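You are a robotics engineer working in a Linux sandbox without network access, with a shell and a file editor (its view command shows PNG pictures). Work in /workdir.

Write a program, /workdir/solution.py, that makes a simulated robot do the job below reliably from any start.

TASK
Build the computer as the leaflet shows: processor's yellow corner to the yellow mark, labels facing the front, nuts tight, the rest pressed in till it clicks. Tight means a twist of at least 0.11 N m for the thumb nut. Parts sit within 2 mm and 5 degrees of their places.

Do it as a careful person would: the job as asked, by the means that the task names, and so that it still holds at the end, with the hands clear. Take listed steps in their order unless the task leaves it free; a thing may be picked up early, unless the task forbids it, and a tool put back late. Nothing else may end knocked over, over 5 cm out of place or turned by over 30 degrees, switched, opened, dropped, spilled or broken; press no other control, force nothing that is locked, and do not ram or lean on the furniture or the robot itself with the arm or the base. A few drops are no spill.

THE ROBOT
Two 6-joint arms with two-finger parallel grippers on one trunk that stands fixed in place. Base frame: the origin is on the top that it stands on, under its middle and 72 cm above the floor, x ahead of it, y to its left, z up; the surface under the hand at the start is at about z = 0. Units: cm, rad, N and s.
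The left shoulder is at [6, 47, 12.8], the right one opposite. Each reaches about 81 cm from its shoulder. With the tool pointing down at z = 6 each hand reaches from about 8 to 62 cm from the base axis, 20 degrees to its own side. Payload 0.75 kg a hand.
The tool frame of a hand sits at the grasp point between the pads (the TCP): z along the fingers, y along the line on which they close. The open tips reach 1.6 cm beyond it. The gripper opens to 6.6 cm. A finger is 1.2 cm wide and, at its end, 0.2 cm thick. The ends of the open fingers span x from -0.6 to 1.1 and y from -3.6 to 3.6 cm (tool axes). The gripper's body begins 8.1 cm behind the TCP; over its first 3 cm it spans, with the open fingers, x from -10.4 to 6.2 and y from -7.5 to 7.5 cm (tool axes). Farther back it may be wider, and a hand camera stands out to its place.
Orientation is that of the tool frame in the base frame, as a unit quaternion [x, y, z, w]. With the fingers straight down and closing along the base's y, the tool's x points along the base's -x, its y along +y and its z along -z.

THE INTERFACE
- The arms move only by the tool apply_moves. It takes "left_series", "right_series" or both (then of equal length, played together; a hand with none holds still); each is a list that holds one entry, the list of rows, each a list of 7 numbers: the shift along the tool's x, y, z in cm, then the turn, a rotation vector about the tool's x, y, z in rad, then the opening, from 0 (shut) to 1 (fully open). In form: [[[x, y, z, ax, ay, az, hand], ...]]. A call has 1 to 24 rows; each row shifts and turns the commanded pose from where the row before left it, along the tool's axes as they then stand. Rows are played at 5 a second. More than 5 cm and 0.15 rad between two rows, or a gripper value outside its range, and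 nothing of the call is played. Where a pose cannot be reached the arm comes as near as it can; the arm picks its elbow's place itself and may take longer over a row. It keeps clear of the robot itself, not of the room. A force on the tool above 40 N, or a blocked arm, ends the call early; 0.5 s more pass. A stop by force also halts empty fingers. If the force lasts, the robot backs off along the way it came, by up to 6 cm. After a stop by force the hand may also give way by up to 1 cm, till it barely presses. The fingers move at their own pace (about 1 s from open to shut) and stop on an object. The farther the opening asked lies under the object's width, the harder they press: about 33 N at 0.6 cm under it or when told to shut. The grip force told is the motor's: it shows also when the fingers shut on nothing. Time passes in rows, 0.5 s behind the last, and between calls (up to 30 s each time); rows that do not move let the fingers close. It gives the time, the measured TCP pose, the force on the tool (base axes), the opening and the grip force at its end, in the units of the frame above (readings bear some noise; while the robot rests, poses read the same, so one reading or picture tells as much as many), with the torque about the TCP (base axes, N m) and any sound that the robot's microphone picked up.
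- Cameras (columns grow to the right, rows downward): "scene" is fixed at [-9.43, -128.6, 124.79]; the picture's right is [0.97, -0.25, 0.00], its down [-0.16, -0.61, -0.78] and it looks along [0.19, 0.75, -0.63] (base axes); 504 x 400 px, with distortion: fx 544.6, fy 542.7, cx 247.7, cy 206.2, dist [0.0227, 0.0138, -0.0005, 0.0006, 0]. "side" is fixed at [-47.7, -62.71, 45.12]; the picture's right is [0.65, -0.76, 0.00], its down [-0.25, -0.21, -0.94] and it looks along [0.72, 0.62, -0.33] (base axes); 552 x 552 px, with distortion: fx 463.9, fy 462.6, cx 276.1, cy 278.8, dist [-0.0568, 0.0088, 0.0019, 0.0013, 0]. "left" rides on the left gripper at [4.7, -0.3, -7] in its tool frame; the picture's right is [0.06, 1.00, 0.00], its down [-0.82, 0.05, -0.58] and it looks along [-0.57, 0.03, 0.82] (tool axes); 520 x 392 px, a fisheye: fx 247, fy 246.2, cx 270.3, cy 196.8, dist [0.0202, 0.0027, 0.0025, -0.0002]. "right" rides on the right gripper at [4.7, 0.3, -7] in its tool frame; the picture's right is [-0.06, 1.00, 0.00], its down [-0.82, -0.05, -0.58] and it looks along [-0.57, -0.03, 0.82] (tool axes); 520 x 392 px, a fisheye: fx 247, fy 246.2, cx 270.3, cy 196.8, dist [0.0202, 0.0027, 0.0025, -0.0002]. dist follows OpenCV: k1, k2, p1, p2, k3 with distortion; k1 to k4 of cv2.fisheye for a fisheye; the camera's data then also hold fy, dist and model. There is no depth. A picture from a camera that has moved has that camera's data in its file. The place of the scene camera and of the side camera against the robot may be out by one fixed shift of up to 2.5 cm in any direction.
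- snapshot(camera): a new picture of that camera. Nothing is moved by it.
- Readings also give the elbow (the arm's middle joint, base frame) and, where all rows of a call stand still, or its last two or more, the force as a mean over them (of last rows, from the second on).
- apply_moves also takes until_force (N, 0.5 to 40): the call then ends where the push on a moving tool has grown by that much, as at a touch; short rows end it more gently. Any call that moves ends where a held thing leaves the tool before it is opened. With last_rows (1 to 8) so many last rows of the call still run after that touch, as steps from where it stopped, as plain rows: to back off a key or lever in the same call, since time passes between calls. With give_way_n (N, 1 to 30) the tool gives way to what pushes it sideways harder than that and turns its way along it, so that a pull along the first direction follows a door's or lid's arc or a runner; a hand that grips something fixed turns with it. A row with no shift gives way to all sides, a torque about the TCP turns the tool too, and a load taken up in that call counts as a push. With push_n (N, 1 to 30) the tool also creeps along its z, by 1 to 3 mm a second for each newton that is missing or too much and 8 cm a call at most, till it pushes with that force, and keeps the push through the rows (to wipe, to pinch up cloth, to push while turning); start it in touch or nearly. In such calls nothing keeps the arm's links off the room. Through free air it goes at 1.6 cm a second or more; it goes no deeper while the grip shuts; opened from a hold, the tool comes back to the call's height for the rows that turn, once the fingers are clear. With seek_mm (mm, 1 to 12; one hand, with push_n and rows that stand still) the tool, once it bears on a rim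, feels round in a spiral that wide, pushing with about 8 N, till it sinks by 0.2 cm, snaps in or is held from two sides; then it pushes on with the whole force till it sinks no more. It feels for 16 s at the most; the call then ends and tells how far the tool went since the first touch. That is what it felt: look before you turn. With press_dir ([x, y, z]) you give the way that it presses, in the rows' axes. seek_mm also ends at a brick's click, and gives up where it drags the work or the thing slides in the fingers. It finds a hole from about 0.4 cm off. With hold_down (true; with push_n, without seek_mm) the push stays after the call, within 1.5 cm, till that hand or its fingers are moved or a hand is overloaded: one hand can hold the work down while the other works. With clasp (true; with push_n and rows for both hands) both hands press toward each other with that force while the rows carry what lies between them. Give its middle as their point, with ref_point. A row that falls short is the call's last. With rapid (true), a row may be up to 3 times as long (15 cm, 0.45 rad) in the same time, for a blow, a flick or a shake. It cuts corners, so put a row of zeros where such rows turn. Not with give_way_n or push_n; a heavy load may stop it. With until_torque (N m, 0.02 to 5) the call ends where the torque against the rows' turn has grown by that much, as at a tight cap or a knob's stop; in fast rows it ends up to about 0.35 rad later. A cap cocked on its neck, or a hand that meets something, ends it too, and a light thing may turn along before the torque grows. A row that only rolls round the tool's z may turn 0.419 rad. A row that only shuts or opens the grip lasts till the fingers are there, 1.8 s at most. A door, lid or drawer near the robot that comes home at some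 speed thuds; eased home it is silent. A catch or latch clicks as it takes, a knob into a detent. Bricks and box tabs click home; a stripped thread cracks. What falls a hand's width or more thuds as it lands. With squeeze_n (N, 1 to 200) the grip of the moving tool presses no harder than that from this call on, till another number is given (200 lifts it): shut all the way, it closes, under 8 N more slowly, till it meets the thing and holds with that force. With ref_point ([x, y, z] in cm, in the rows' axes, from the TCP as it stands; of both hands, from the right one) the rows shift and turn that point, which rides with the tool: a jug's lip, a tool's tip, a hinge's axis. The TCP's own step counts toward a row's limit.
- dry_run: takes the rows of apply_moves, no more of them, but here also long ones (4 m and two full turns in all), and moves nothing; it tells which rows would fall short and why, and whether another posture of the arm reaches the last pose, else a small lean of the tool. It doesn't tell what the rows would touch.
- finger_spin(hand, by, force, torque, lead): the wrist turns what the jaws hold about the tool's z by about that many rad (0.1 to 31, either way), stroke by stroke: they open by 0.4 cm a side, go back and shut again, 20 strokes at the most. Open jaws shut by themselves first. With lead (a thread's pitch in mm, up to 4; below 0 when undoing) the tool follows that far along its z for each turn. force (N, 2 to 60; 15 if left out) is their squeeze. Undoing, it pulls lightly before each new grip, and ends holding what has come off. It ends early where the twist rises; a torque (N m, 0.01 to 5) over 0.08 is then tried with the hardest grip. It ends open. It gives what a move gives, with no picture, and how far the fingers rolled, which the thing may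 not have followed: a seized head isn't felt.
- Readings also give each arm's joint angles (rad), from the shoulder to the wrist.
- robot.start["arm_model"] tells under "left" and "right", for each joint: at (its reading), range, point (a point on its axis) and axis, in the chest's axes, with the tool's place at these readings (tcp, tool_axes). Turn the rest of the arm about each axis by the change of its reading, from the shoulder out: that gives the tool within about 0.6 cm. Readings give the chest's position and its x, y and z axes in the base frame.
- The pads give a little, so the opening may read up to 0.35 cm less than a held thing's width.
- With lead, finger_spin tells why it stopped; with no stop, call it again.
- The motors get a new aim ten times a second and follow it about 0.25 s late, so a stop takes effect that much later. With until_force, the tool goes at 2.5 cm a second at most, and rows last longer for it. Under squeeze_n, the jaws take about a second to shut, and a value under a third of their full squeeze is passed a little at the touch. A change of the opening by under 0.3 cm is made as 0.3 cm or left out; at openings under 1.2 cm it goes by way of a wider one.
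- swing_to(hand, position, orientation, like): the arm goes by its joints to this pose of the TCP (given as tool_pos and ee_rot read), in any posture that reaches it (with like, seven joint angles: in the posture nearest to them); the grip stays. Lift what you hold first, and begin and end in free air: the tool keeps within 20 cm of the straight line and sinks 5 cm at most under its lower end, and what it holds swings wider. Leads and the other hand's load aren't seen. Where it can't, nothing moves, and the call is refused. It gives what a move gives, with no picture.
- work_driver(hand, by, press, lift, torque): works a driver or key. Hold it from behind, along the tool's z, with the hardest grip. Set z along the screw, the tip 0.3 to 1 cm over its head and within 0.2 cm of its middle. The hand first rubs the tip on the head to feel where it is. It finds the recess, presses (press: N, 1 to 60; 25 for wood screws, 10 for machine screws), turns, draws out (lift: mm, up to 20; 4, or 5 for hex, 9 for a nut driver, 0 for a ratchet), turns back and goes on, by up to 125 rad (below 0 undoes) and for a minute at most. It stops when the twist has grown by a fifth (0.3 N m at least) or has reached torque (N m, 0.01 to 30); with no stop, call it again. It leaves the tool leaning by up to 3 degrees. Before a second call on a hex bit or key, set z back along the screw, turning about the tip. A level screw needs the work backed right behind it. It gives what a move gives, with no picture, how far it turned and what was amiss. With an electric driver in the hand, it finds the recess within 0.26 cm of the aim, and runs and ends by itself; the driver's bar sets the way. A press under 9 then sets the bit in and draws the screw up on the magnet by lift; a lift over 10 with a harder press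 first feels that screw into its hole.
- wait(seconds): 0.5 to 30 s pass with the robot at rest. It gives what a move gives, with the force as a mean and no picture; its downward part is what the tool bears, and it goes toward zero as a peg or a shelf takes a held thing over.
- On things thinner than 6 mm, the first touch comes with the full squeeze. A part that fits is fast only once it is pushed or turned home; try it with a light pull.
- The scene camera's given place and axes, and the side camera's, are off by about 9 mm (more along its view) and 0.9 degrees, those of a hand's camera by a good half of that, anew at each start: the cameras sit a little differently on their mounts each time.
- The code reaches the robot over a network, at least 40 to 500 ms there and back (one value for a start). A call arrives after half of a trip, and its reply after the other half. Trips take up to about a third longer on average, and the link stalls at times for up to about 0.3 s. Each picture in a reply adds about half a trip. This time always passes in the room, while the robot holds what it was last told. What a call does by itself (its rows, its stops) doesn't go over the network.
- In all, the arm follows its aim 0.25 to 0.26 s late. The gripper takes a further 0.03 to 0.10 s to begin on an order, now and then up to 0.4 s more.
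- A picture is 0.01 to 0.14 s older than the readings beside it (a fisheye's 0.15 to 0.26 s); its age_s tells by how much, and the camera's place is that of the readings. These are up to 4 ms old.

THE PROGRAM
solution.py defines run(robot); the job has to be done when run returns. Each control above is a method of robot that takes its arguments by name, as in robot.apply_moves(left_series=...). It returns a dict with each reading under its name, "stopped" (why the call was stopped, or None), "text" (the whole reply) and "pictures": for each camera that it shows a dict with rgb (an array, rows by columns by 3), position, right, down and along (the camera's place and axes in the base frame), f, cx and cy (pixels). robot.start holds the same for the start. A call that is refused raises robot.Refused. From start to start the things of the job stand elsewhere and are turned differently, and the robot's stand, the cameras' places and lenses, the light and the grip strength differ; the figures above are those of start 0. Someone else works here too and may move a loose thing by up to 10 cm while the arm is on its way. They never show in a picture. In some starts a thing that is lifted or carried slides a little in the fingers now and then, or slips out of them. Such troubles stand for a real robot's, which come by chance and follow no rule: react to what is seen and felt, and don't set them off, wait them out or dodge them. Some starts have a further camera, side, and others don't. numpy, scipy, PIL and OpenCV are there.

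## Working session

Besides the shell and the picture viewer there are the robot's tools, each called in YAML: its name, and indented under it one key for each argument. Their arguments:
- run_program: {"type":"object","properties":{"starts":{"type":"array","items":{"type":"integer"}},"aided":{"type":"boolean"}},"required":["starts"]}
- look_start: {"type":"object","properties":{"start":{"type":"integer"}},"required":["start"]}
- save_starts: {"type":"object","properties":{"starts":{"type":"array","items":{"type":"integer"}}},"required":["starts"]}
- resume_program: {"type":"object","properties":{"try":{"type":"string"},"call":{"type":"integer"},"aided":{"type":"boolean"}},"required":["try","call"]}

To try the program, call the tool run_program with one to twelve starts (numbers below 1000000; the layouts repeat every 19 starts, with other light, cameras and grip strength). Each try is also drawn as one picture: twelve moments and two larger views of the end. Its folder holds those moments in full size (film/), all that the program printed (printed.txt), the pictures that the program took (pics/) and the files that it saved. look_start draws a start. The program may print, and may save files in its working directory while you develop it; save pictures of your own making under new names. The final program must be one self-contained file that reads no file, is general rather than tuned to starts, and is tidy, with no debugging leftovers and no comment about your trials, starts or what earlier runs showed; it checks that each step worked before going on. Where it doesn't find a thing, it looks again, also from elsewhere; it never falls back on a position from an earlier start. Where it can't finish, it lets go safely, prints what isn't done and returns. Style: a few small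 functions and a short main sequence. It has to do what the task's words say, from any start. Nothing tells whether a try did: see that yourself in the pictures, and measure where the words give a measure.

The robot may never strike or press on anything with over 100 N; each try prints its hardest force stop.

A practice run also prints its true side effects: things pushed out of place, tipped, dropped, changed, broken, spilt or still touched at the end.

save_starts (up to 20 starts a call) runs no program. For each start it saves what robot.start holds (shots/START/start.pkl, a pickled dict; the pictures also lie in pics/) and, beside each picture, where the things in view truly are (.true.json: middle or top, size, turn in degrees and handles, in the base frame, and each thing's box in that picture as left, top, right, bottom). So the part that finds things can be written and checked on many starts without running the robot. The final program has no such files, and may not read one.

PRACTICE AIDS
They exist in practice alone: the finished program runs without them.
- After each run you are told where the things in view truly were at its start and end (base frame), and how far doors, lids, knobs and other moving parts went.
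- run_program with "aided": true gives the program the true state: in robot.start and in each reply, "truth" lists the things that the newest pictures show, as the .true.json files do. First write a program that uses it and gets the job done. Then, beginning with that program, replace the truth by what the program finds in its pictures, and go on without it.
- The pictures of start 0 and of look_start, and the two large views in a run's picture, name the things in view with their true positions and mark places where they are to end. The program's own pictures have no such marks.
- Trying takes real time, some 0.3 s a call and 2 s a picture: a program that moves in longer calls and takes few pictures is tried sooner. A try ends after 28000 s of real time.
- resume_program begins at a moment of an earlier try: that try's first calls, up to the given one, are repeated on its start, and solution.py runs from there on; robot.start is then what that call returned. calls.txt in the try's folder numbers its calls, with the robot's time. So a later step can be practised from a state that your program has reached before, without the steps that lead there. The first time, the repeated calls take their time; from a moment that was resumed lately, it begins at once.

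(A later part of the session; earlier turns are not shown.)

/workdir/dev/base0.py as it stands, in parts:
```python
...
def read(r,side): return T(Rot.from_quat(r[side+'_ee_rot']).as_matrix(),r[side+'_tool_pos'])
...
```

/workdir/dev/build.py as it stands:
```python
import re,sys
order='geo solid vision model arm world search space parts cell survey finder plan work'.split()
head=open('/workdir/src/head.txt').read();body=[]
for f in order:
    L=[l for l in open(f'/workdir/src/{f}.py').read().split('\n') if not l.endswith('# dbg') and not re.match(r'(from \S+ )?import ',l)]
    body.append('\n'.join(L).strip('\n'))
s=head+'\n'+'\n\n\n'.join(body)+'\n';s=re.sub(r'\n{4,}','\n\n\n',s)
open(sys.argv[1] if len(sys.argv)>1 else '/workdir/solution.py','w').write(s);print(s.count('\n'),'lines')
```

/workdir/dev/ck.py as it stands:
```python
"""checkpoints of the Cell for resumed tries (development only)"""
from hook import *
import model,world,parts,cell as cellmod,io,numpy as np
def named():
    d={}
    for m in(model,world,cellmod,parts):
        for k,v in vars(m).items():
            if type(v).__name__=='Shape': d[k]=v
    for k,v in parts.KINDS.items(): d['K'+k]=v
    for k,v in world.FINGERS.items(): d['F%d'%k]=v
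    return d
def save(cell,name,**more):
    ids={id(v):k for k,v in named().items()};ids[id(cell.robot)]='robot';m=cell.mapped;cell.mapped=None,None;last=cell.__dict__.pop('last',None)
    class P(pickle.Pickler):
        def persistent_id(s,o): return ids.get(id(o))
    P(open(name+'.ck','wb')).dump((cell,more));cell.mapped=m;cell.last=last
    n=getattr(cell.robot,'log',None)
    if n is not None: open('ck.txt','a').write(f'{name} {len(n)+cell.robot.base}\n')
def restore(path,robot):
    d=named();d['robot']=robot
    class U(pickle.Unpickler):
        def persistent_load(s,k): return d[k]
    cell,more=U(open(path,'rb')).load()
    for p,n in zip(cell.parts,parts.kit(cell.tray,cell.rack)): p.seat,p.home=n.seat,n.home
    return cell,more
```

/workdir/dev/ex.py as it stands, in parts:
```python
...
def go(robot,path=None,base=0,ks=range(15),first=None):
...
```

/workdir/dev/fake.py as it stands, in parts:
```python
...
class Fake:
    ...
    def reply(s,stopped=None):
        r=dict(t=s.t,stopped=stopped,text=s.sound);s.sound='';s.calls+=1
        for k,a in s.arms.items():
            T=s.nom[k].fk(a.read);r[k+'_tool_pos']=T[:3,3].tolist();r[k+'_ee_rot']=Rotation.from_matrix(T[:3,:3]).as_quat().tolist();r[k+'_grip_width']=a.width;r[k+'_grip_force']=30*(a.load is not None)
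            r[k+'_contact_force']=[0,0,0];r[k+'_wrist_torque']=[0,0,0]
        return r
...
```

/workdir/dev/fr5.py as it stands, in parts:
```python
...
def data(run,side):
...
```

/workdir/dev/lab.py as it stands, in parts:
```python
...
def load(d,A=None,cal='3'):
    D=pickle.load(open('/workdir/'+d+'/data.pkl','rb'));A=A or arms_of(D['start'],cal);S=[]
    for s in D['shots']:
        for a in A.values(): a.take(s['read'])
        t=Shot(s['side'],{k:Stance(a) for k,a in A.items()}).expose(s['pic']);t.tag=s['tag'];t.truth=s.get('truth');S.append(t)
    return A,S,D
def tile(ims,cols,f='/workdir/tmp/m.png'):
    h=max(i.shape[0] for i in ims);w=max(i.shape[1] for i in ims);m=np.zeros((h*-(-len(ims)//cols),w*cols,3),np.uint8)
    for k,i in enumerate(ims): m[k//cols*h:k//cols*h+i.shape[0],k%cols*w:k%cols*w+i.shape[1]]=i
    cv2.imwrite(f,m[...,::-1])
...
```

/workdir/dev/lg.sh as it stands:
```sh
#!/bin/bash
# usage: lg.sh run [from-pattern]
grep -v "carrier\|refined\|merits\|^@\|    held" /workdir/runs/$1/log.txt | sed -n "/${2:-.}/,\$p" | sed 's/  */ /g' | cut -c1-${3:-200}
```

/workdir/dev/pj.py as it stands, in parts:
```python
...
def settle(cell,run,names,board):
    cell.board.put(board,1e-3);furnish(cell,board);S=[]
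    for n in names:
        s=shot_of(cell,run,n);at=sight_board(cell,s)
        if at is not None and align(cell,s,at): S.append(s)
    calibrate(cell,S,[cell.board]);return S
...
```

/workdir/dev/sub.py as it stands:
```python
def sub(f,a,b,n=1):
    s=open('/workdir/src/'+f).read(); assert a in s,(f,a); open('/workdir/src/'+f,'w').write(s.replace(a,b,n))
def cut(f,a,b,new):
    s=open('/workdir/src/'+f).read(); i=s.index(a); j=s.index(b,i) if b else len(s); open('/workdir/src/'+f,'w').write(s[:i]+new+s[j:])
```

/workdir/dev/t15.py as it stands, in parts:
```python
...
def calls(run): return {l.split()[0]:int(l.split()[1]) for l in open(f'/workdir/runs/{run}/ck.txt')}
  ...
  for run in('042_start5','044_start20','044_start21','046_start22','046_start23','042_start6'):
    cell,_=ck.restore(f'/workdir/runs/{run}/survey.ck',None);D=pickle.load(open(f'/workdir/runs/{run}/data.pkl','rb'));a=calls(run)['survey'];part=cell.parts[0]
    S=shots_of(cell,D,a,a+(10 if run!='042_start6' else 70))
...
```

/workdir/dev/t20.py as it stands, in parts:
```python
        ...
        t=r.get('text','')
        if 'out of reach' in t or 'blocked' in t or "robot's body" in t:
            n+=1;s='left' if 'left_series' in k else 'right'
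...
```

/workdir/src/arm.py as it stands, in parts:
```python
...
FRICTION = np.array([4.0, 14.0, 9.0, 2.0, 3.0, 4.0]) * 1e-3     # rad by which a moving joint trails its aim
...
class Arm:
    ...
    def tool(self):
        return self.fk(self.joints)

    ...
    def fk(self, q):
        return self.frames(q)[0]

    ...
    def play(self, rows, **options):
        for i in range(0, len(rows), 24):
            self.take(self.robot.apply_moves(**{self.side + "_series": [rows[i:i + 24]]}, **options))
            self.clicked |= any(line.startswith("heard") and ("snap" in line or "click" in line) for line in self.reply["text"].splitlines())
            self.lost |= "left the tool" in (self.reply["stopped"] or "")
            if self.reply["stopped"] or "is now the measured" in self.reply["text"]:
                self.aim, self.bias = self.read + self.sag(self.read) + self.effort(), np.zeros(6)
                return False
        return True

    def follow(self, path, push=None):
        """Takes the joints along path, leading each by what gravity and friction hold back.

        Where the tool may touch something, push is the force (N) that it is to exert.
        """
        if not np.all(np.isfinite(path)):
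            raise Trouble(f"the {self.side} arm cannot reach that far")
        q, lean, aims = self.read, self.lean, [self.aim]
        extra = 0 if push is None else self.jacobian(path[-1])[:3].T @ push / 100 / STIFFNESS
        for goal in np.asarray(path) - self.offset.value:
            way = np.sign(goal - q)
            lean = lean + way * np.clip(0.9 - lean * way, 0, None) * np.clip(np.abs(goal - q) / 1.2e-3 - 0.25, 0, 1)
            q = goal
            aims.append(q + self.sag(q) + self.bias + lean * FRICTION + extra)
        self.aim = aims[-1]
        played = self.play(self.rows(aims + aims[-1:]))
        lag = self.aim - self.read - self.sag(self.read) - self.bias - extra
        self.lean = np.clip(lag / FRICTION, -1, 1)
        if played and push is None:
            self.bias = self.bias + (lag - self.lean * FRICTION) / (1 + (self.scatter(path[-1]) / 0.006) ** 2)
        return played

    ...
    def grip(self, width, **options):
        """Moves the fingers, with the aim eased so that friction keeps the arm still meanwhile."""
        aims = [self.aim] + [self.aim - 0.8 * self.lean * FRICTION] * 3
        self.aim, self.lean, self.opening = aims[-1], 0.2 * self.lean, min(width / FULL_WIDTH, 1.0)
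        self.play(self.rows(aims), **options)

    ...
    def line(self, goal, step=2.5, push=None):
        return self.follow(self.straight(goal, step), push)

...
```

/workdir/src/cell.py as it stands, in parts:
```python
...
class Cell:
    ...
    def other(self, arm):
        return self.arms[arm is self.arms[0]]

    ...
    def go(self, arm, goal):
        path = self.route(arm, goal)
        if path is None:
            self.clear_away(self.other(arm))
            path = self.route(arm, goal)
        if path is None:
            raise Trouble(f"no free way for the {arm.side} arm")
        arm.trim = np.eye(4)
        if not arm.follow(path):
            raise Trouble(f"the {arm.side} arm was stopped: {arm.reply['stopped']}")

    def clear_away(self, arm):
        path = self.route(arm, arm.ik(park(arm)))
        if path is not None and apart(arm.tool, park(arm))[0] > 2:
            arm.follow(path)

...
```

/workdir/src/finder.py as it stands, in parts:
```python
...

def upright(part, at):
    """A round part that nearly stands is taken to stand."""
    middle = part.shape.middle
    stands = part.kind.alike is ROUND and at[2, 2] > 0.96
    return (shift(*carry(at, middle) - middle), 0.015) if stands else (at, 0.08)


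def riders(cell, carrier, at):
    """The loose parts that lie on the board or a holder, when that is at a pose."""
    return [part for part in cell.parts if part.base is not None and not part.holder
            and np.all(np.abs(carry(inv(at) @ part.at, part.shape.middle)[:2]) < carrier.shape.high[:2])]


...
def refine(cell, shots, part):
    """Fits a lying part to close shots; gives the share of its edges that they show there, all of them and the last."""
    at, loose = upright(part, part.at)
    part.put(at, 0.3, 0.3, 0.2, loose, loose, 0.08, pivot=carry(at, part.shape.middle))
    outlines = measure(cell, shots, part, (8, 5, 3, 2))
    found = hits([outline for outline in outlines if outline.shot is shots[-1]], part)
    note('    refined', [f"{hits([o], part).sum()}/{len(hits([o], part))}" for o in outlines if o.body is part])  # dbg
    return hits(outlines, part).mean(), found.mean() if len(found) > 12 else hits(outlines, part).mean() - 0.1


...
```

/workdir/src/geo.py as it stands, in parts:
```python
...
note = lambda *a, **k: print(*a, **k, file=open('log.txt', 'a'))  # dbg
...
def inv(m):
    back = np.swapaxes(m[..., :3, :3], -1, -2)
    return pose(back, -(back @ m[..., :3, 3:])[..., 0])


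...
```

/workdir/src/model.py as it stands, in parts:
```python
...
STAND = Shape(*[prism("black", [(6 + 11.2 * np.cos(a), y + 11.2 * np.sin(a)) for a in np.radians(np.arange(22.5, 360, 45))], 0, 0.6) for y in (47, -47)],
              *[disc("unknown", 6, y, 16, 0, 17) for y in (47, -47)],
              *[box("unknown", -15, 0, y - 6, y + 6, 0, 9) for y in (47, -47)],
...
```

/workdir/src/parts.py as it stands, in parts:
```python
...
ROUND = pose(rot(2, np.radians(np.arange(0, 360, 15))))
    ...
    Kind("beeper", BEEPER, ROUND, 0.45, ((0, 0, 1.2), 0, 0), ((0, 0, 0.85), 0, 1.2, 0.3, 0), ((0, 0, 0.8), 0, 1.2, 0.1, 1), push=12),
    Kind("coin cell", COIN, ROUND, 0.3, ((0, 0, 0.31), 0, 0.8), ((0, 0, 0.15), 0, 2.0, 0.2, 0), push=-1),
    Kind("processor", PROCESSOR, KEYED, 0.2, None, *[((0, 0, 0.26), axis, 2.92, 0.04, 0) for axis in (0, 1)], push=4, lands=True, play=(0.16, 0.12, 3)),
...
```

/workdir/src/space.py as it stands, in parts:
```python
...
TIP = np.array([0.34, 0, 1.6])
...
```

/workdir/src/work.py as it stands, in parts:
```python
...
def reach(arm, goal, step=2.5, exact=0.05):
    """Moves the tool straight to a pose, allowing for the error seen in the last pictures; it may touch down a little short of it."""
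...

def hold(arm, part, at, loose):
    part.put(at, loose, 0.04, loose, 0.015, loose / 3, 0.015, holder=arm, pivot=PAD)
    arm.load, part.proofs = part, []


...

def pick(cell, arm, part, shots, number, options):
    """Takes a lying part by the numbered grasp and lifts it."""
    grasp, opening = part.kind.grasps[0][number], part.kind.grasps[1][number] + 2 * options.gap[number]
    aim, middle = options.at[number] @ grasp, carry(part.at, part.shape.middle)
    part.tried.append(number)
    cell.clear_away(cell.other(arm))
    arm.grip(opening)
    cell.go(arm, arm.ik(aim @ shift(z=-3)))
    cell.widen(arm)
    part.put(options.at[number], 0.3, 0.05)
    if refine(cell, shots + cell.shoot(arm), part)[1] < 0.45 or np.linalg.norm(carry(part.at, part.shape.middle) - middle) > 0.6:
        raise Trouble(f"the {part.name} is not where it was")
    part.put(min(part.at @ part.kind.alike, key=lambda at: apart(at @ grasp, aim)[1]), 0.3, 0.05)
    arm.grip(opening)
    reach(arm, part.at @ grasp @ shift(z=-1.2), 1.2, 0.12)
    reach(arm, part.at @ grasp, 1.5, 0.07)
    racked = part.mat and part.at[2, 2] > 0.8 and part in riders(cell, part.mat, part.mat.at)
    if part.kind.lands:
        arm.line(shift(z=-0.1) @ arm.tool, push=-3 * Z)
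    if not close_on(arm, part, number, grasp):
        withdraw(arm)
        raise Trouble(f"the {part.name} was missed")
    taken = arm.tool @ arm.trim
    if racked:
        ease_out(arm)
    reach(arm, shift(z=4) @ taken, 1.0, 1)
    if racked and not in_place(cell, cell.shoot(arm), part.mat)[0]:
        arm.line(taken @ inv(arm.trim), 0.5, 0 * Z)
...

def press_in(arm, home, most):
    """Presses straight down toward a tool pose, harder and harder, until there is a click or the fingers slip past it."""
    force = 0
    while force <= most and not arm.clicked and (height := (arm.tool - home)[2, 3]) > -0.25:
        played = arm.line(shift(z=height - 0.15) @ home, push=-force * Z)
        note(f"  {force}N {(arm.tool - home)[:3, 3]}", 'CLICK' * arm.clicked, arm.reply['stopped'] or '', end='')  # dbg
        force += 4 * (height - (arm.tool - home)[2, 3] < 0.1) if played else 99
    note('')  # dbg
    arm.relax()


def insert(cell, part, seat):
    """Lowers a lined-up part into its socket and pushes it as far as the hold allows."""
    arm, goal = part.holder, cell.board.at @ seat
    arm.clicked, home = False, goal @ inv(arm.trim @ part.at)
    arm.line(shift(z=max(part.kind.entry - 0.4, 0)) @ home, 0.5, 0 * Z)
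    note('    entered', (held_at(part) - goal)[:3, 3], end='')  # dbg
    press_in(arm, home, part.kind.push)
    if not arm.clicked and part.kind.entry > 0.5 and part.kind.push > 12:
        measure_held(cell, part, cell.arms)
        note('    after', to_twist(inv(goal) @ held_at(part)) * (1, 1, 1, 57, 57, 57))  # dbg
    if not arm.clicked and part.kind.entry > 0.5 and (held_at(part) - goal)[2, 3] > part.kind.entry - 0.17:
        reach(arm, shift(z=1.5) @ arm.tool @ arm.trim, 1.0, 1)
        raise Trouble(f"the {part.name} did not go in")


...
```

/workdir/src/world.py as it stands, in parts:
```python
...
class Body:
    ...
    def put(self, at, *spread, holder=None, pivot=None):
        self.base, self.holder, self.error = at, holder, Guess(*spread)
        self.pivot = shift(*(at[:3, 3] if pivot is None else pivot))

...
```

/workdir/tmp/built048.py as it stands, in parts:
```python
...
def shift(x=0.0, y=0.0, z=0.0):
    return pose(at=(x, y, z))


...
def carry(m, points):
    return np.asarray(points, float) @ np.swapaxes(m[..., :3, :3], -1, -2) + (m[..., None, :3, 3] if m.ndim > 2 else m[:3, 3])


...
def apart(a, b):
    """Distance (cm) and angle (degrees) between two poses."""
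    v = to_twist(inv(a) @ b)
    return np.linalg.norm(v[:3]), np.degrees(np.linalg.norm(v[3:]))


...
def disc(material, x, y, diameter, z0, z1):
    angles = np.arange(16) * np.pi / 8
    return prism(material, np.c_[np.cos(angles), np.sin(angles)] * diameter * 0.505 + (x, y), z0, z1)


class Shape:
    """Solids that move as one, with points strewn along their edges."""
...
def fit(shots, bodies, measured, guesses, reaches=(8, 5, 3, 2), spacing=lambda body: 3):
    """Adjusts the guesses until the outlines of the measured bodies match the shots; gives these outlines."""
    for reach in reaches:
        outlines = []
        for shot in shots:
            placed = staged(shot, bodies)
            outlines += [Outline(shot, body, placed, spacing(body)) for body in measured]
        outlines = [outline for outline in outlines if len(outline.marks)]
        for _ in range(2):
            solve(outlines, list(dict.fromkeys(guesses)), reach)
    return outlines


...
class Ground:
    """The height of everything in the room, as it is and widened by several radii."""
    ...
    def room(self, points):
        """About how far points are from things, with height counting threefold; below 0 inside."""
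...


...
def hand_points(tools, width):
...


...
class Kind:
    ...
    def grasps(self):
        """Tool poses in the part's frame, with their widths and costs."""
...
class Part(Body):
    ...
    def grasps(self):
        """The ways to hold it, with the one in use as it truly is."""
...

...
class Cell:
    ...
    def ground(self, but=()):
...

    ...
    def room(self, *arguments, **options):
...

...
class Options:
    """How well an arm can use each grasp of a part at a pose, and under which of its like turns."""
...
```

```bash
cd /workdir/dev; cat > t21.py <<'E'
from t15 import *
import re,collections
out=pickle.load(open('/workdir/runs/049_start3/dry.pkl','rb'))
class F: pass
F.start=pickle.load(open('/workdir/shots/3/start.pkl','rb'));cell=Cell(F)
print(collections.Counter(re.sub(r'[-\d.]+(, \d)*','#',o[3])[:170] for o in out).most_common(8))
rows=[]
for side,q0,q,t in out:
    arm=cell.arms[side=='right'];T=arm.fk(q);bad="robot's body" in t
    if not bad and 'in reach' not in t: continue
    first=int(re.search(r'row[s]? (\d)',t)[1]) if bad else 0
    P=hand_points(T[None],6.6)[0];own=np.linalg.norm((T[:3,3]-arm.root)[:2])<23
    c=arm.root if own else np.zeros(3);r=np.linalg.norm((P-c)[:,:2],axis=1)
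    rows.append((own,bad,first,cell.room(arm,q[None],cell.ground(),6.6,[])[0],np.linalg.norm((T[:3,3]-c)[:2]),T[2,3],r.min(),P[r.argmin(),2],q[2],q[1]))
R=np.array(rows,float)
for own in(1,0):
    S=R[R[:,0]==own]
    print('own' if own else 'post',len(S),S[:,1].sum())
    for lo,hi in((-99,-2),(-2,-1),(-1,0),(0,.5),(.5,1),(1,1.5),(1.5,3)):
        m=(S[:,3]>=lo)&(S[:,3]<hi);print('  room',lo,hi,m.sum(),S[m,1].sum())
    print(S[(S[:,1]>0)&(S[:,3]>-.5)][:25,2:].round(1))
E
python t21.py
```

```text
[('every row is in reach', 525), ("right hand would fall short: row # (row #: the arm would meet the robot's body; short by # cm and # rad; no clear posture reaches the last pose from here)", 54), ("left hand would fall short: row # (row #: the arm would meet the robot's body; short by # cm and # rad; no clear posture reaches the last pose from here)", 44), ("right hand would fall short: row # (row #: the arm would meet the robot's body; short by # cm and # rad; no clear posture reaches the last pose from here; it does with th", 39), ("left hand would fall short: row # (row #: the arm would meet the robot's body; short by # cm and # rad; no clear posture reaches the last pose from here; it does with the", 36), ("right hand would fall short: row # (row #: the arm would meet the robot's body; short by # cm and # rad; another posture of the arm reaches the last pose)", 2)]
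own 520 127.0
  room -99 -2 152 110.0
  room -2 -1 14 2.0
  room -1 0 33 11.0
  room 0 0.5 17 1.0
  room 0.5 1 23 2.0
  room 1 1.5 15 0.0
  room 1.5 3 266 1.0
[[ 8.   0.4 14.1  7.6  9.8 14.1  2.5 -0.1]
 [ 8.  -0.3 16.9  5.1  9.2 11.8  2.6 -0.4]
 [ 8.  -0.3 14.   3.5  9.7 10.   2.5 -0.1]
 [ 7.  -0.5 13.1  4.6  9.   8.8  2.6 -0.2]
 [ 8.  -0.  14.3  3.7  9.5 13.2  2.6 -0.2]
 [ 8.  -0.  13.4  6.8  9.4 11.3  2.5 -0.3]
 [ 8.  -0.3 14.6  3.6  8.9 13.   2.6 -0.3]
 [ 8.   0.7 16.6  4.5 10.7  9.1  2.6 -0.2]
 [ 8.  -0.5 13.7  5.5  8.8 15.3  2.5 -0.3]
 [ 8.   1.5 11.6  8.9 10.3  9.4  2.4 -0. ]
 [ 7.   0.6 10.5  4.3  9.   4.6  2.4  0.1]]
post 180 48.0
  room -99 -2 97 48.0
  room -2 -1 2 0.0
  room -1 0 11 0.0
  room 0 0.5 10 0.0
  room 0.5 1 3 0.0
  room 1 1.5 1 0.0
  room 1.5 3 56 0.0
[]
```

```bash
cd /workdir/dev; cat > t21.py <<'E'
from t15 import *
out=pickle.load(open('/workdir/runs/049_start3/dry.pkl','rb'))
class F: pass
F.start=pickle.load(open('/workdir/shots/3/start.pkl','rb'));cell=Cell(F)
out=[o for o in out if np.linalg.norm((cell.arms[o[0]=='right'].fk(o[2])[:3,3]-cell.arms[o[0]=='right'].root)[:2])<23]
bad=np.array(["robot's body" in o[3] for o in out])
for d,h in((16,17),(17,17),(18,17),(19,17),(18,15),(18,19)):
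    G=Ground([(Shape(*[disc("unknown",6,y,d,0,h) for y in(47,-47)]),np.eye(4))])
    room=np.array([cell.room(cell.arms[o[0]=='right'],o[2][None],G,6.6,[])[0] for o in out])
    print(d,h,[(t,int((bad&(room>t)).sum()),int((~bad&(room<=t)).sum())) for t in(-.3,0,.3,1)])
for o,b,r in zip(out,bad,room):
    if b and r>-.3: print(r.round(1),o[2],o[3][30:130])
E
python t21.py
```

```text
16 17 [(-0.3, 10, 66), (0, 6, 77), (0.3, 6, 79), (1, 1, 112)]
17 17 [(-0.3, 6, 73), (0, 6, 87), (0.3, 6, 92), (1, 1, 126)]
18 17 [(-0.3, 5, 84), (0, 1, 102), (0.3, 1, 105), (1, 1, 137)]
19 17 [(-0.3, 2, 96), (0, 1, 110), (0.3, 1, 118), (1, 0, 146)]
18 15 [(-0.3, 7, 57), (0, 3, 67), (0.3, 3, 74), (1, 1, 101)]
18 19 [(-0.3, 5, 111), (0, 1, 128), (0.3, 1, 134), (1, 1, 163)]
-0.1 [-0.7  -0.15  2.46 -0.31  1.45 -0.65] w 8 (row 8: the arm would meet the robot's body; short by 2.2 cm and 0.14 rad; no clear posture reac
-0.1 [ 2.36 -0.13  2.53 -0.19  1.2  -0.66] w 8 (row 8: the arm would meet the robot's body; short by 3.9 cm and 0.384 rad; no clear posture rea
-0.3 [ 2.79 -0.32  2.65 -0.82  1.04 -1.15] ow 8 (row 8: the arm would meet the robot's body; short by 3.8 cm and 0.332 rad; no clear posture re
-0.3 [-1.76 -0.24  2.57 -0.37  1.11  2.73] ow 8 (row 8: the arm would meet the robot's body; short by 2.6 cm and 0.262 rad; no clear posture re
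1.0 [-1.29 -0.03  2.38 -0.09  1.65 -2.58] ow 8 (row 8: the arm would meet the robot's body; short by 0.7 cm and 0.035 rad; no clear posture re
```

```bash
cd /workdir/dev; cat > e.py <<'E'
from sub import *
sub('arm.py','''if self.reply["stopped"] or "is now the measured" in self.reply["text"]:''','''if self.reply["stopped"] or "out of reach" in self.reply["text"]:
                'torque grew' in self.reply['text'] or note('    ##', [l[:230] for l in self.reply['text'].splitlines() if 'out of reach' in l or 'stopped' in l], self.tool[:3, 3], self.read)  # dbg''')
sub('arm.py','''        self.lean = np.clip(lag / FRICTION, -1, 1)
''','''        self.lean = np.clip(lag / FRICTION, -1, 1)
        push is None and apart(self.tool, self.fk(path[-1]))[0] > 1.2 and note('    ## off', self.side, (self.tool - self.fk(path[-1]))[:3, 3], self.bias * 1000)  # dbg
''')
sub('model.py','disc("unknown", 6, y, 16, 0, 17)','disc("unknown", 6, y, 17.5, 0, 17)')
sub('cell.py','''        if path is None:
            self.clear_away(self.other(arm))''','''        if path is None and not self.other(arm).load:
            self.clear_away(self.other(arm))''')
cut('finder.py','def upright(','def riders(','''def settle(cell, part):
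    """Readies a lying part for measuring; a round one that nearly stands is taken to stand, on the table or mat if it nearly does."""
    at, middle, height, lean = part.at, carry(part.at, part.shape.middle), 0.2, 0.08
    if part.kind.alike is ROUND and at[2, 2] > 0.96:
        at, lean, floor = shift(*middle - part.shape.middle), 0.015, cell.ground([part]).height(middle)
        if floor < 0.7 and abs(at[2, 3] - floor) < 0.45:
            at, height = shift(*at[:2, 3], floor), 0.03
    part.put(at, 0.3, 0.3, height, lean, lean, 0.08, pivot=middle)


''')
sub('finder.py','''    at, loose = upright(part, part.at)
    part.put(at, 0.3, 0.3, 0.2, loose, loose, 0.08, pivot=carry(at, part.shape.middle))
''','''    settle(cell, part)
''')
sub('work.py','''    part.put(min(part.at @ part.kind.alike, key=lambda at: apart(at @ grasp, aim)[1]), 0.3, 0.05)
    arm.grip(opening)
    reach(arm, part.at @ grasp @ shift(z=-1.2), 1.2, 0.12)
    reach(arm, part.at @ grasp, 1.5, 0.07)
    racked = part.mat and part.at[2, 2] > 0.8 and part in riders(cell, part.mat, part.mat.at)
    if part.kind.lands:
        arm.line(shift(z=-0.1) @ arm.tool, push=-3 * Z)
''','''    part.put(min(part.at @ part.kind.alike, key=lambda at: apart(at @ grasp, aim)[1]), 0.3, 0.05)
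    racked = part.mat and part.shape.high[2] > 1 and part.at[2, 2] > 0.8 and part in riders(cell, part.mat, part.mat.at)
    arm.grip(opening)
    straddle(cell, arm, part, part.at @ grasp)
''')
sub('work.py','''def pick(cell''','''def straddle(cell, arm, part, aim):
    """Lowers the open fingers around a part; where their tips come close to what it lies on, they feel their way down onto that."""
    def headroom(tool):
        points = hand_points(tool, arm.width)
        return (points[:, 2] - cell.ground([part]).height(points)).min()

    grounded = headroom(aim) < 0.1 and carry(aim, TIP)[2] < 0.9
    reach(arm, aim @ shift(z=-1.2), 1.2, 0.12)
    reach(arm, shift(z=0.25 * grounded) @ aim, 1.5, 0.07)
    note('    straddle', round(headroom(aim), 2), (arm.tool @ arm.trim - aim)[:3, 3], end='')  # dbg
    if grounded:
        arm.clicked = False
        press_in(arm, shift(z=-0.2) @ aim @ inv(arm.trim), 4)
        part.put(shift(z=headroom(arm.tool @ arm.trim)) @ part.at, 0.3, 0.05)
    elif part.kind.lands:
        arm.line(shift(z=-0.1) @ arm.tool, push=-3 * Z)


def pick(cell''')
s=open('/workdir/src/work.py').read()
i=s.index('def press_in(');j=s.index('def insert(');blk=s[i:j];s=s[:i]+s[j:]
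s=s.replace('def hold(arm',blk+'def hold(arm',1);open('/workdir/src/work.py','w').write(s)
sub('parts.py','((0, 0, 0.15), 0, 2.0, 0.2, 0), push=-1','((0, 0, 0.15), 0, 2.0, 0.15, 0), push=-1')
E
python e.py; grep -n "is now the measured" ../runs/00[2-9]*/printed.txt | head -3 | cut -c1-300; grep -n "^TRAY" -A6 ../src/model.py | cut -c1-200; grep -n "^NETWORK" -A3 ../src/model.py| cut -c1-200; sed -n 1,200p ../src/search.py | grep -n "def \|class "
```

```text
44:TRAY = Shape(block("pink", 0, 0, 21.5, 21, 0, 0.6), *[block("pink", x, -6, 1.6, 7.9, 0.6, 2.6) for x in (2.5, 7.1)],
45-             *[disc("metal", -1.5, y, 0.4, 0.6, 1.2) for y in (8.5, 5, 1.5, -2)],
46-             block("pink", -7.5, 6.5, 2, 2, 0.6, 1.3), block("pink", -7.6, 1.7, 1.2, 1.2, 0.6, 1.3))
47-RACK = Shape(block("pink", 0, 0, 21.5, 21, 0, 0.6), *[block("pink", 0, y, 2.8, 1.65, 0.6, 2.5) for y in (-7.25, -2.75)],
48-             *[block("pink", 0, y, 2.8, 1.2, 0.6, 2.5) for y in (1.75, 6.75)])
49-DESK = Shape(box("table", -38.8, 41.2, -60, 60, -3, 0), box("backdrop", -60, 44, 60.5, 75, -3, 90), box("backdrop", 42, 55, -90, 75, -3, 90))
50-LEAFLET = Shape(*[solid.moved(turn(1, 30)) for solid in (box("white", 0, 0.2, -21.1, 21.1, 0, 30), box("backdrop", -0.02, 0.1, -20, 20, 1.2, 28.5))],
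40:NETWORK = Shape(box("green", -3.55, 3.45, -0.08, 0.08, 0.76, 5.58), box("gold", -1.07, 2.33, -0.08, 0.08, 0.03, 0.76),
41-                box("metal", 3.45, 3.54, -0.15, 1.53, 0.93, 6.22), box("metal", 1.35, 3.45, 0.08, 1.43, 2.8, 4.4),
42-                box("black", -1.5, 0.25, 0.08, 0.25, 1.45, 3.2))
43-DRIVE = Shape(block("black", 0, 0, 0.7, 7, 0, 10), box("white", -0.37, 0, -2.82, 2.82, 3.39, 7.6), box("blue", -0.37, 0, -2.82, 2.82, 7.6, 9.46))
10:class Evidence:
13:    def __init__(self, shot, placed):
23:    def add(self, placed):
32:    def at(self, points):
39:def support(evidence, shape, poses):
52:def jiggled(shape, poses, move, twist):
60:def rested(shape, poses, ground):
67:def climb(evidence, shape, poses, move, twist, ground=None, rounds=9):
80:def seeing(evidence, point, count=4):
89:def seeds(evidence, shape, ground, count):
110:def scattered(shape, point, ground, lies, count=500):
117:def match(evidence, shape, poses, move, twist, ground=None):
```

```bash
cd /workdir/dev; cat > e.py <<'E'
from sub import *
sub('parts.py','((0, 0, 0.15), 0, 2.0, 0.15, 0), push=-1','((0, 0, 0.15), 0, 2.0, 0.2, 0), push=-1')
E
python e.py; cat > ../solution.py <<'E'
import sys; sys.path.insert(0,'/workdir/dev')
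from ex import *
def run(robot): print(os.getcwd()); go(robot,ks=[0,1,2,11])
E
python build.py ../tmp/b.py; python chk.py ../tmp/b.py
```

```text
2065 lines
unused ['run'] ['__builtins__', '__doc__', 'run']
twice []
```

run_program:
  starts: [24,25]

```text
start 24: the program ran to its end; ended at 799 s after 449 calls; force stops 0; side effects: none; picture: runs/050_start24/film.png
truly, at the start (base frame, cm): processor middle [27.3, -19.5, 1.5], turned -10.0 degrees; heat sink middle [54.2, -30.0, 1.7], turned 116.0 degrees; thumb nut middle [33.9, -16.3, 1.5], turned -114.0 degrees; thumb nut middle [33.3, -21.0, 2.6], turned -90.0 degrees; thumb nut middle [33.3, -24.5, 2.6], turned -90.0 degrees; thumb nut middle [33.3, -28.0, 2.6], turned -90.0 degrees; cooling fan middle [6.8, -22.0, 0.8], turned -74.0 degrees; memory stick middle [36.5, 33.9, 2.3], turned -5.0 degrees; memory stick middle [36.2, 29.4, 2.3], turned -5.0 degrees; graphics card middle [37.3, 44.0, 4.1], turned -95.0 degrees; network card middle [48.5, 41.7, 0.8], turned 44.0 degrees; disk drive middle [37.3, -32.0, 5.6], turned -90.0 degrees; disk drive middle [41.9, -32.0, 5.6], turned -90.0 degrees; coin cell middle [27.2, -24.3, 1.5], turned -90.0 degrees; beeper middle [17.1, 3.7, 0.6], turned -113.0 degrees; mainboard frame middle [33.8, 4.0, 2.5], turned -90.0 degrees
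truly, at the end (base frame, cm): processor middle [35.6, 4.7, 2.5], turned -90.0 degrees; heat sink middle [54.2, -30.0, 1.7], turned 116.0 degrees; thumb nut middle [33.9, -16.3, 1.5], turned -114.0 degrees; thumb nut middle [33.3, -21.0, 2.6], turned -90.0 degrees; thumb nut middle [33.3, -24.5, 2.6], turned -90.0 degrees; thumb nut middle [33.3, -28.0, 2.6], turned -90.0 degrees; cooling fan middle [6.8, -22.0, 0.8], turned -74.0 degrees; memory stick middle [36.5, 33.9, 2.3], turned -5.0 degrees; memory stick middle [36.2, 29.4, 2.3], turned -5.0 degrees; graphics card middle [37.3, 44.0, 4.1], turned -95.0 degrees; network card middle [39.6, 18.4, 5.5], turned -90.0 degrees; disk drive middle [37.3, -32.0, 5.6], turned -90.0 degrees; disk drive middle [41.9, -32.0, 5.6], turned -90.0 degrees; coin cell middle [27.2, 16.7, 2.4], turned -76.0 degrees; card holder middle [36.7, 36.7, 1.3], turned -95.0 degrees; parts holder middle [34.8, -26.0, 1.3], turned -90.0 degrees
/workdir/runs/050_start24
unseen []
coin cell: trying again, as the coin cell was missed
network card: trying again, as the left hand was held up
real 363

start 25: the program ran to its end; ended at 831 s after 421 calls; force stops 0; side effects: none; picture: runs/050_start25/film.png
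truly, at the start (base frame, cm): processor middle [22.3, -24.5, 1.5], turned -10.0 degrees; heat sink middle [20.5, -47.3, 1.7], turned -179.0 degrees; thumb nut middle [28.3, -22.5, 2.6], turned -90.0 degrees; thumb nut middle [28.3, -26.0, 2.6], turned -90.0 degrees; thumb nut middle [28.3, -29.5, 2.6], turned -90.0 degrees; thumb nut middle [26.3, -39.7, 1.5], turned -125.0 degrees; cooling fan middle [51.1, -35.3, 0.8], turned 138.0 degrees; memory stick middle [28.0, 27.3, 2.3], turned 16.0 degrees; memory stick middle [29.2, 23.0, 2.3], turned 16.0 degrees; graphics card middle [25.3, 37.1, 4.1], turned -74.0 degrees; network card middle [45.4, 24.2, 0.4], turned -76.0 degrees; disk drive middle [32.3, -37.0, 5.6], turned -90.0 degrees; disk drive middle [36.9, -37.0, 5.6], turned -90.0 degrees; coin cell middle [22.2, -29.3, 1.5], turned -90.0 degrees; beeper middle [41.8, -37.1, 0.6], turned 91.0 degrees; parts holder middle [29.8, -31.0, 1.3], turned -90.0 degrees
truly, at the end (base frame, cm): processor middle [30.6, -0.3, 2.5], turned -90.0 degrees; heat sink middle [20.5, -47.3, 1.7], turned -179.0 degrees; thumb nut middle [28.4, -22.5, 2.6], turned -90.0 degrees; thumb nut middle [28.4, -26.0, 2.6], turned -90.0 degrees; thumb nut middle [28.4, -29.5, 2.6], turned -90.0 degrees; thumb nut middle [26.3, -39.6, 1.5], turned 145.0 degrees; cooling fan middle [51.1, -35.3, 0.8], turned 138.0 degrees; memory stick middle [28.0, 27.3, 2.3], turned 16.0 degrees; memory stick middle [29.2, 23.0, 2.3], turned 16.0 degrees; graphics card middle [25.3, 37.1, 4.1], turned -74.0 degrees; network card middle [34.6, 13.3, 5.5], turned -90.0 degrees; disk drive middle [32.4, -37.0, 5.6], turned -90.0 degrees; disk drive middle [37.0, -37.0, 5.6], turned -90.0 degrees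; coin cell middle [22.2, 11.7, 2.4], turned 132.0 degrees; beeper middle [20.8, 8.7, 2.6], turned 168.0 degrees; parts holder middle [29.9, -31.0, 1.3], turned -90.0 degrees
/workdir/runs/050_start25
unseen []
network card: trying again, as the left hand was held up
real 392
```

```bash
cd /workdir; dev/lg.sh 050_start24 . 260; echo; dev/lg.sh 050_start25 . 260
```

```text
 dot [0.87 0.3 ] [0. 0. 1.]
beeper l 0.4 tilt 0 
 lined 1 [-0.05 0.02 -0.04] [ 0. 0. -0.3]
 entered [-0.01 -0.05 0.04] 0N [-0.01 -0.06 0.01] 4N [ 0. -0.07 0. ] 8N [-0.03 -0.07 -0.09] CLICK 
coin cell r 2.8 tilt 10 relay
coin cell l 16.1 tilt 10 
 straddle -0.15 [0.01 0.04 0.21] 0N [0.01 0.03 0.41] 4N [0.01 0.01 0.41] 
 width 0.0
!! the coin cell was missed [None, None]
coin cell l 16.4 tilt 10 
 straddle -0.16 [ 0. -0.01 0.24] 0N [0.01 0.01 0.42] 4N [ 0.01 -0. 0.42] 
 lined 3 [-0.06 -0.02 -0.04] [-0.5 0.1 -0.1]
 entered [ 0.02 -0. 0.3 ]
 0N [0.02 0.09 0.17] 4N [-0.02 0.1 0.06] CLICK 
processor r 0.6 tilt 10 
 lined 1 [-0.04 -0.02 -0.04] [ 0.3 -0.3 -0.3]
 entered [0.16 0.18 0.39] 0N [0.09 0.08 0.35] 4N [-0.02 -0.01 0. ] 4N [ 0.03 0.03 -0.05] 
 seen [0.02 0.01 0.46]
network card lrl 15.7 tilt 10 
 straddle 0.26 [0.12 0.11 0.13] ## ['stopped in row 6 (left hand): the held thing left the tool; the commanded pose is now the measured one'] [49.07 42.64 6.4 ] [ 0.01 0.55 1.38 -0.24 1.52 -0.68]
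 blocked [-0.11] [ 0.04 -0.08 -0.11] stopped in row 6 (left hand): the held thing left the tool; the commanded pose is now the measured one
!! the left hand was held up [None, None]
network card lrl 15.5 tilt 0 
 lined 3 [ 0.07 -0.01 0.11] [-0.1 -0.1 -0.4]
 entered [-0.08 0.06 0.34] 0N [-0.05 0.09 0.24] 4N [-0.03 0.1 0.12] CLICK 

 dot [0.8 0.3] [ 1. -0.01 0.02]
beeper r 3.1 tilt 41 relay
 straddle -0.01 [-0.05 0.05 0.24] 0N [ 0. -0.03 0.32] 0N [ 0.01 -0.03 0.31] 4N [ 0. -0.03 0.29] 
 dot [1.05 0.3 ] [-0. -0. 1.]
beeper l 1.8 tilt 10 
 lined 1 [-0.04 -0.02 -0.08] [ 0.1 -0.2 -0.1]
 entered [-0.02 0.02 0.02] 0N [-0.03 0. 0.01] 4N [-0.02 0. 0.02] 8N [-0.02 0.01 0.01] 12N [-0.01 0.01 0.01] 
 0N [ 0.05 -0.15 0.13] 4N [ 0.08 -0.21 0.06] 8N [ 0.08 -0.2 0.04] 12N [ 0.07 -0.18 0.03] 16N [ 0.05 -0.16 0.02] CLICK 
coin cell r 6.1 tilt 20 
 lined 2 [-0. -0.01 -0.01] [-0.1 -0.2 0. ]
 entered [0.01 0.04 0.38]
 0N [0.08 0.02 0.2 ] 4N [0.08 0.06 0.11] CLICK 
processor r 0.1 tilt 0 
 lined 1 [-0.01 -0.06 -0.12] [-0.2 0.1 -0.1]
 entered [ 0.02 0.01 -0.04] 0N [ 0.03 0.03 -0.05] 4N [ 0.04 0.04 -0.06] 
 seen [0.05 0.04 1.36]
network card lrl 14.9 tilt 0 
 straddle 1.06 [0.03 0.06 0.05] ## ['stopped in row 5 (left hand): the held thing left the tool; the commanded pose is now the measured one'] [45.76 25.92 6.88] [-0.45 0.37 1.6 -0.1 1.14 -2.29]
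 blocked [0.12] [ 0.11 -0.1 0.12] stopped in row 5 (left hand): the held thing left the tool; the commanded pose is now the measured one
!! the left hand was held up [None, None]
network card lrl 14.9 tilt 0 
 lined 1 [ 0.06 0. -0.02] [-0.1 -0.3 0.1]
 entered [ 0.02 -0.1 0.63] 0N [ 0.01 -0.09 0.63] 4N [ 0.01 -0.11 0.62] 8N [ 0. -0.1 0.62] 12N [ 0. -0.08 0.62] 16N [ 0. -0.06 0.62] 20N [-0.11 0.07 0.05] CLICK 
```

```bash
cd /workdir/dev; grep -A6 "^network" ../runs/050_start2[45]/log.txt | cut -c22-200 | grep -v "blocked\|##"; cat v8.py t14.py; cat > t22.py <<'E'
from t15 import *
cell,_=ck.restore('/workdir/runs/050_start24/trouble1.ck',None);part=cell.parts[1];T=part.kind.grasps[0];print(part.at[:3,3],np.degrees(np.arccos(-T[:,2,2])))
for arm in cell.arms:
    print(arm.side,Options(cell,arm,part,part.at,4,0).cost,Options(cell,arm,part,cell.board.at@part.seat,2.3,.3).cost)
E
python t22.py
```

```text
og.txt:network card lrl 15.7 tilt 10 
og.txt-    refined ['188/191', '190/224', '259/276']
og.txt-!! the left hand was held up [None, None]
og.txt-@trouble11 335
og.txt-    refined ['9/145', '0/137']

og.txt:network card lrl 15.5 tilt 0 
og.txt-    refined ['175/187', '183/192', '239/269']
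og.txt-    straddle 0.21 [0.06 0.01 0.04]    held 264 294 [-0.25  0.38  2.8 ] [ 0.4  -0.08  0.14]
og.txt-    held 267 333 [-2.34  0.05  2.36] [0.13 0.05 0.35]
og.txt-    held 131 183 [0.21 0.   3.93] [-0.12  0.38  0.21]
og.txt-    carrier board 808 0.63
og.txt-  lined 3 [ 0.07 -0.01  0.11] [-0.1 -0.1 -0.4]

og.txt:network card lrl 14.9 tilt 0 
og.txt-    refined ['187/191', '170/177', '218/266']
og.txt-!! the left hand was held up [None, None]
og.txt-@trouble11 326
og.txt-    refined ['14/163', '0/142']

og.txt:network card lrl 14.9 tilt 0 
og.txt-    refined ['106/134', '149/163', '256/260']
og.txt-    straddle 0.6 [-0.05  0.05 -0.12]    held 245 278 [-0.33  0.56  2.8 ] [ 0.04 -0.15 -0.17]
og.txt-    held 267 362 [-2.11  0.    2.45] [-0.42  0.02  0.06]
og.txt-    held 104 220 [-2.11 -0.    2.45] [-0.29 -0.01  0.1 ]
og.txt-    held 132 249 [-2.11  0.    2.45] [-0.3   0.01  0.02]
og.txt-    held 112 178 [0.2  0.03 3.95] [-0.15 -2.22  0.11]
from lab import *
D=pickle.load(open('/workdir/runs/'+sys.argv[1]+'/data.pkl','rb'));B=int(os.environ.get('B',0));a,b=map(int,sys.argv[2:4]);ims=[]
for s in D['shots']:
    if a<=s['call']+B<=b and (len(sys.argv)<5 or s['side']==sys.argv[4]):
        im=np.ascontiguousarray((255*(s['pic']['rgb']/255.)**.7).astype(np.uint8)[::-1,::-1]);cv2.putText(im,f"{s['call']+B} {s['side']}",(2,14),0,.5,(255,255,0),1);ims.append(im)
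print(len(ims));tile(ims[:6],3)
from lab import *
np.set_printoptions(linewidth=250,suppress=True,precision=2)
D=pickle.load(open('/workdir/runs/'+sys.argv[1]+'/data.pkl','rb'));a,b=map(int,sys.argv[2:4]);s=sys.argv[4]
for i in range(a,b):
    n,k,r=D['log'][i-1]
    if 't' not in r: continue
    rows=np.array(k.get(s+'_series',[[[0]*7]])[0]);J=np.array(r[s+'_joint angles'])
    print(i,len(rows),rows.sum(0)[[0,1,2,5]],''.join(a[0] for a in k if 'series' not in a),np.array(r[s+'_tool_pos']),(J[[1,3,5]]*1e3).round().astype(int),np.array(r[s+'_contact_force']).round().astype(int),r[s+'_wrist_torque'][2],r[s+'_grip_width'],(r['stopped'] or '')[14:60])
[12.07 -0.21  0.12] [20. 10.  0. 10. 20. 20. 10.  0. 10. 20.]
left [7.76  inf  inf 3.03 7.45 7.45 3.03  inf  inf 7.76] [5.55 5.78 5.84 5.73 5.45 5.45 5.73 5.84 5.78 5.55]
right [7.64  inf  inf 3.03 7.46 7.46 3.03  inf  inf 7.64] [inf inf inf inf inf inf inf inf inf inf]
```

```bash
cd /workdir/dev; python t14.py 050_start24 326 336 left; python t14.py 050_start25 317 327 left; cat > t23.py <<'E'
from t15 import *
ims=[]
for run,a,b in(('050_start24',300,345),('050_start25',290,335)):
    D=pickle.load(open(f'/workdir/runs/{run}/data.pkl','rb'));c=calls(run)['trouble11']
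    S=[s for s in D['shots'] if s['call']<c][-3:]+[s for s in D['shots'] if s['call']>c][:1]
    for s in S:
        im=np.ascontiguousarray((255*(s['pic']['rgb']/255.)**.7).astype(np.uint8)[::-1,::-1][40:360,60:460]);cv2.putText(im,f"{s['call']} {s['side']}",(2,14),0,.5,(255,255,0),1);ims.append(im)
tile(ims,4)
E
python t23.py
```

```text
326 2 [0.35 0.03 1.78 0.01]  [48.87 42.8   2.07] [ 599 1442 1405] [2 2 6] -0.14 6.6 
327 2 [-0.15 -0.17 -0.34  0.  ]  [48.88 42.81  2.05] [ 604 1436 1412] [-14   0   4] 0.09 6.6 
328 2 [ 0.14 -0.27 -1.22  0.01]  [49.18 42.72  2.24] [ 604 1426 1414] [-2 -1 -4] 0.09 6.6 
329 2 [ 0.04  0.57  0.31 -0.01]  [48.86 42.79  2.07] [ 602 1438 1412] [17  0 -3] -0.12 6.6 
330 2 [-0.23 -0.32 -0.5  -0.  ]  [49.05 42.96  2.24] [ 600 1433 1412] [ 0  0 -5] -0.03 6.6 
331 2 [ 0.14 -0.15  0.47  0.  ]  [49.18 42.76  2.33] [ 600 1428 1412] [-3  0 -2] 0.0 6.6 
332 2 [ 0.06  0.49  0.4  -0.  ]  [49.15 42.92  2.35] [ 600 1429 1414] [ 3  0 -1] -0.01 6.6 
333 3 [-0.07 -0.12 -0.04 -0.  ]  [49.05 42.91  2.28] [ 600 1431 1414] [ 2 -1  0] 0.03 5.47 
334 6 [ 1.52 -0.12 -4.48 -0.  ]  [49.11 42.84  6.17] [ 550 1381 1517] [-3  0 -1] 0.04 0.0  6 (left hand): the held thing left the tool; 
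335 2 [ 0.04  0.02  0.09 -0.  ]  [49.09 42.84  6.16] [ 550 1381 1517] [8 0 2] -0.07 0.0 
318 3 [ 0.09  0.11 -0.27  0.01]  [45.44 26.39  5.59] [ 391 1621 1110] [-6  3 -3] -0.02 6.61 
319 3 [-0.23  0.38  2.49 -0.  ]  [45.36 26.25  3.84] [ 417 1642 1065] [2 0 5] -0.08 6.61 
320 2 [0.13 0.15 1.33 0.01]  [45.24 25.97  2.52] [ 438 1658 1026] [1 1 4] -0.06 6.61 
321 2 [ 0.08 -0.31 -1.12 -0.01]  [45.21 25.96  2.43] [ 438 1662 1023] [13 -8 -4] -0.02 6.61 
322 2 [ 0.22 -0.52 -0.58 -0.  ]  [45.44 26.07  2.62] [ 438 1655 1026] [ 1 -1 -7] 0.05 6.61 
323 2 [-0.38  0.41  0.33  0.  ]  [45.35 26.15  2.65] [ 433 1662 1023] [ 9 -4 -4] -0.04 6.61 
324 3 [ 0.15 -0.03  0.3   0.  ]  [45.36 26.16  2.67] [ 433 1662 1023] [ 2 -2  1] -0.08 5.49 
325 5 [ 0.66 -0.12 -4.73  0.  ]  [45.46 26.03  6.79] [ 374 1606 1133] [-1  0  0] 0.02 0.0  5 (left hand): the held thing left the tool; 
326 2 [-0.02  0.02  0.04 -0.  ]  [45.46 26.03  6.79] [ 374 1606 1133] [-1  0  0] -0.03 0.0 
```

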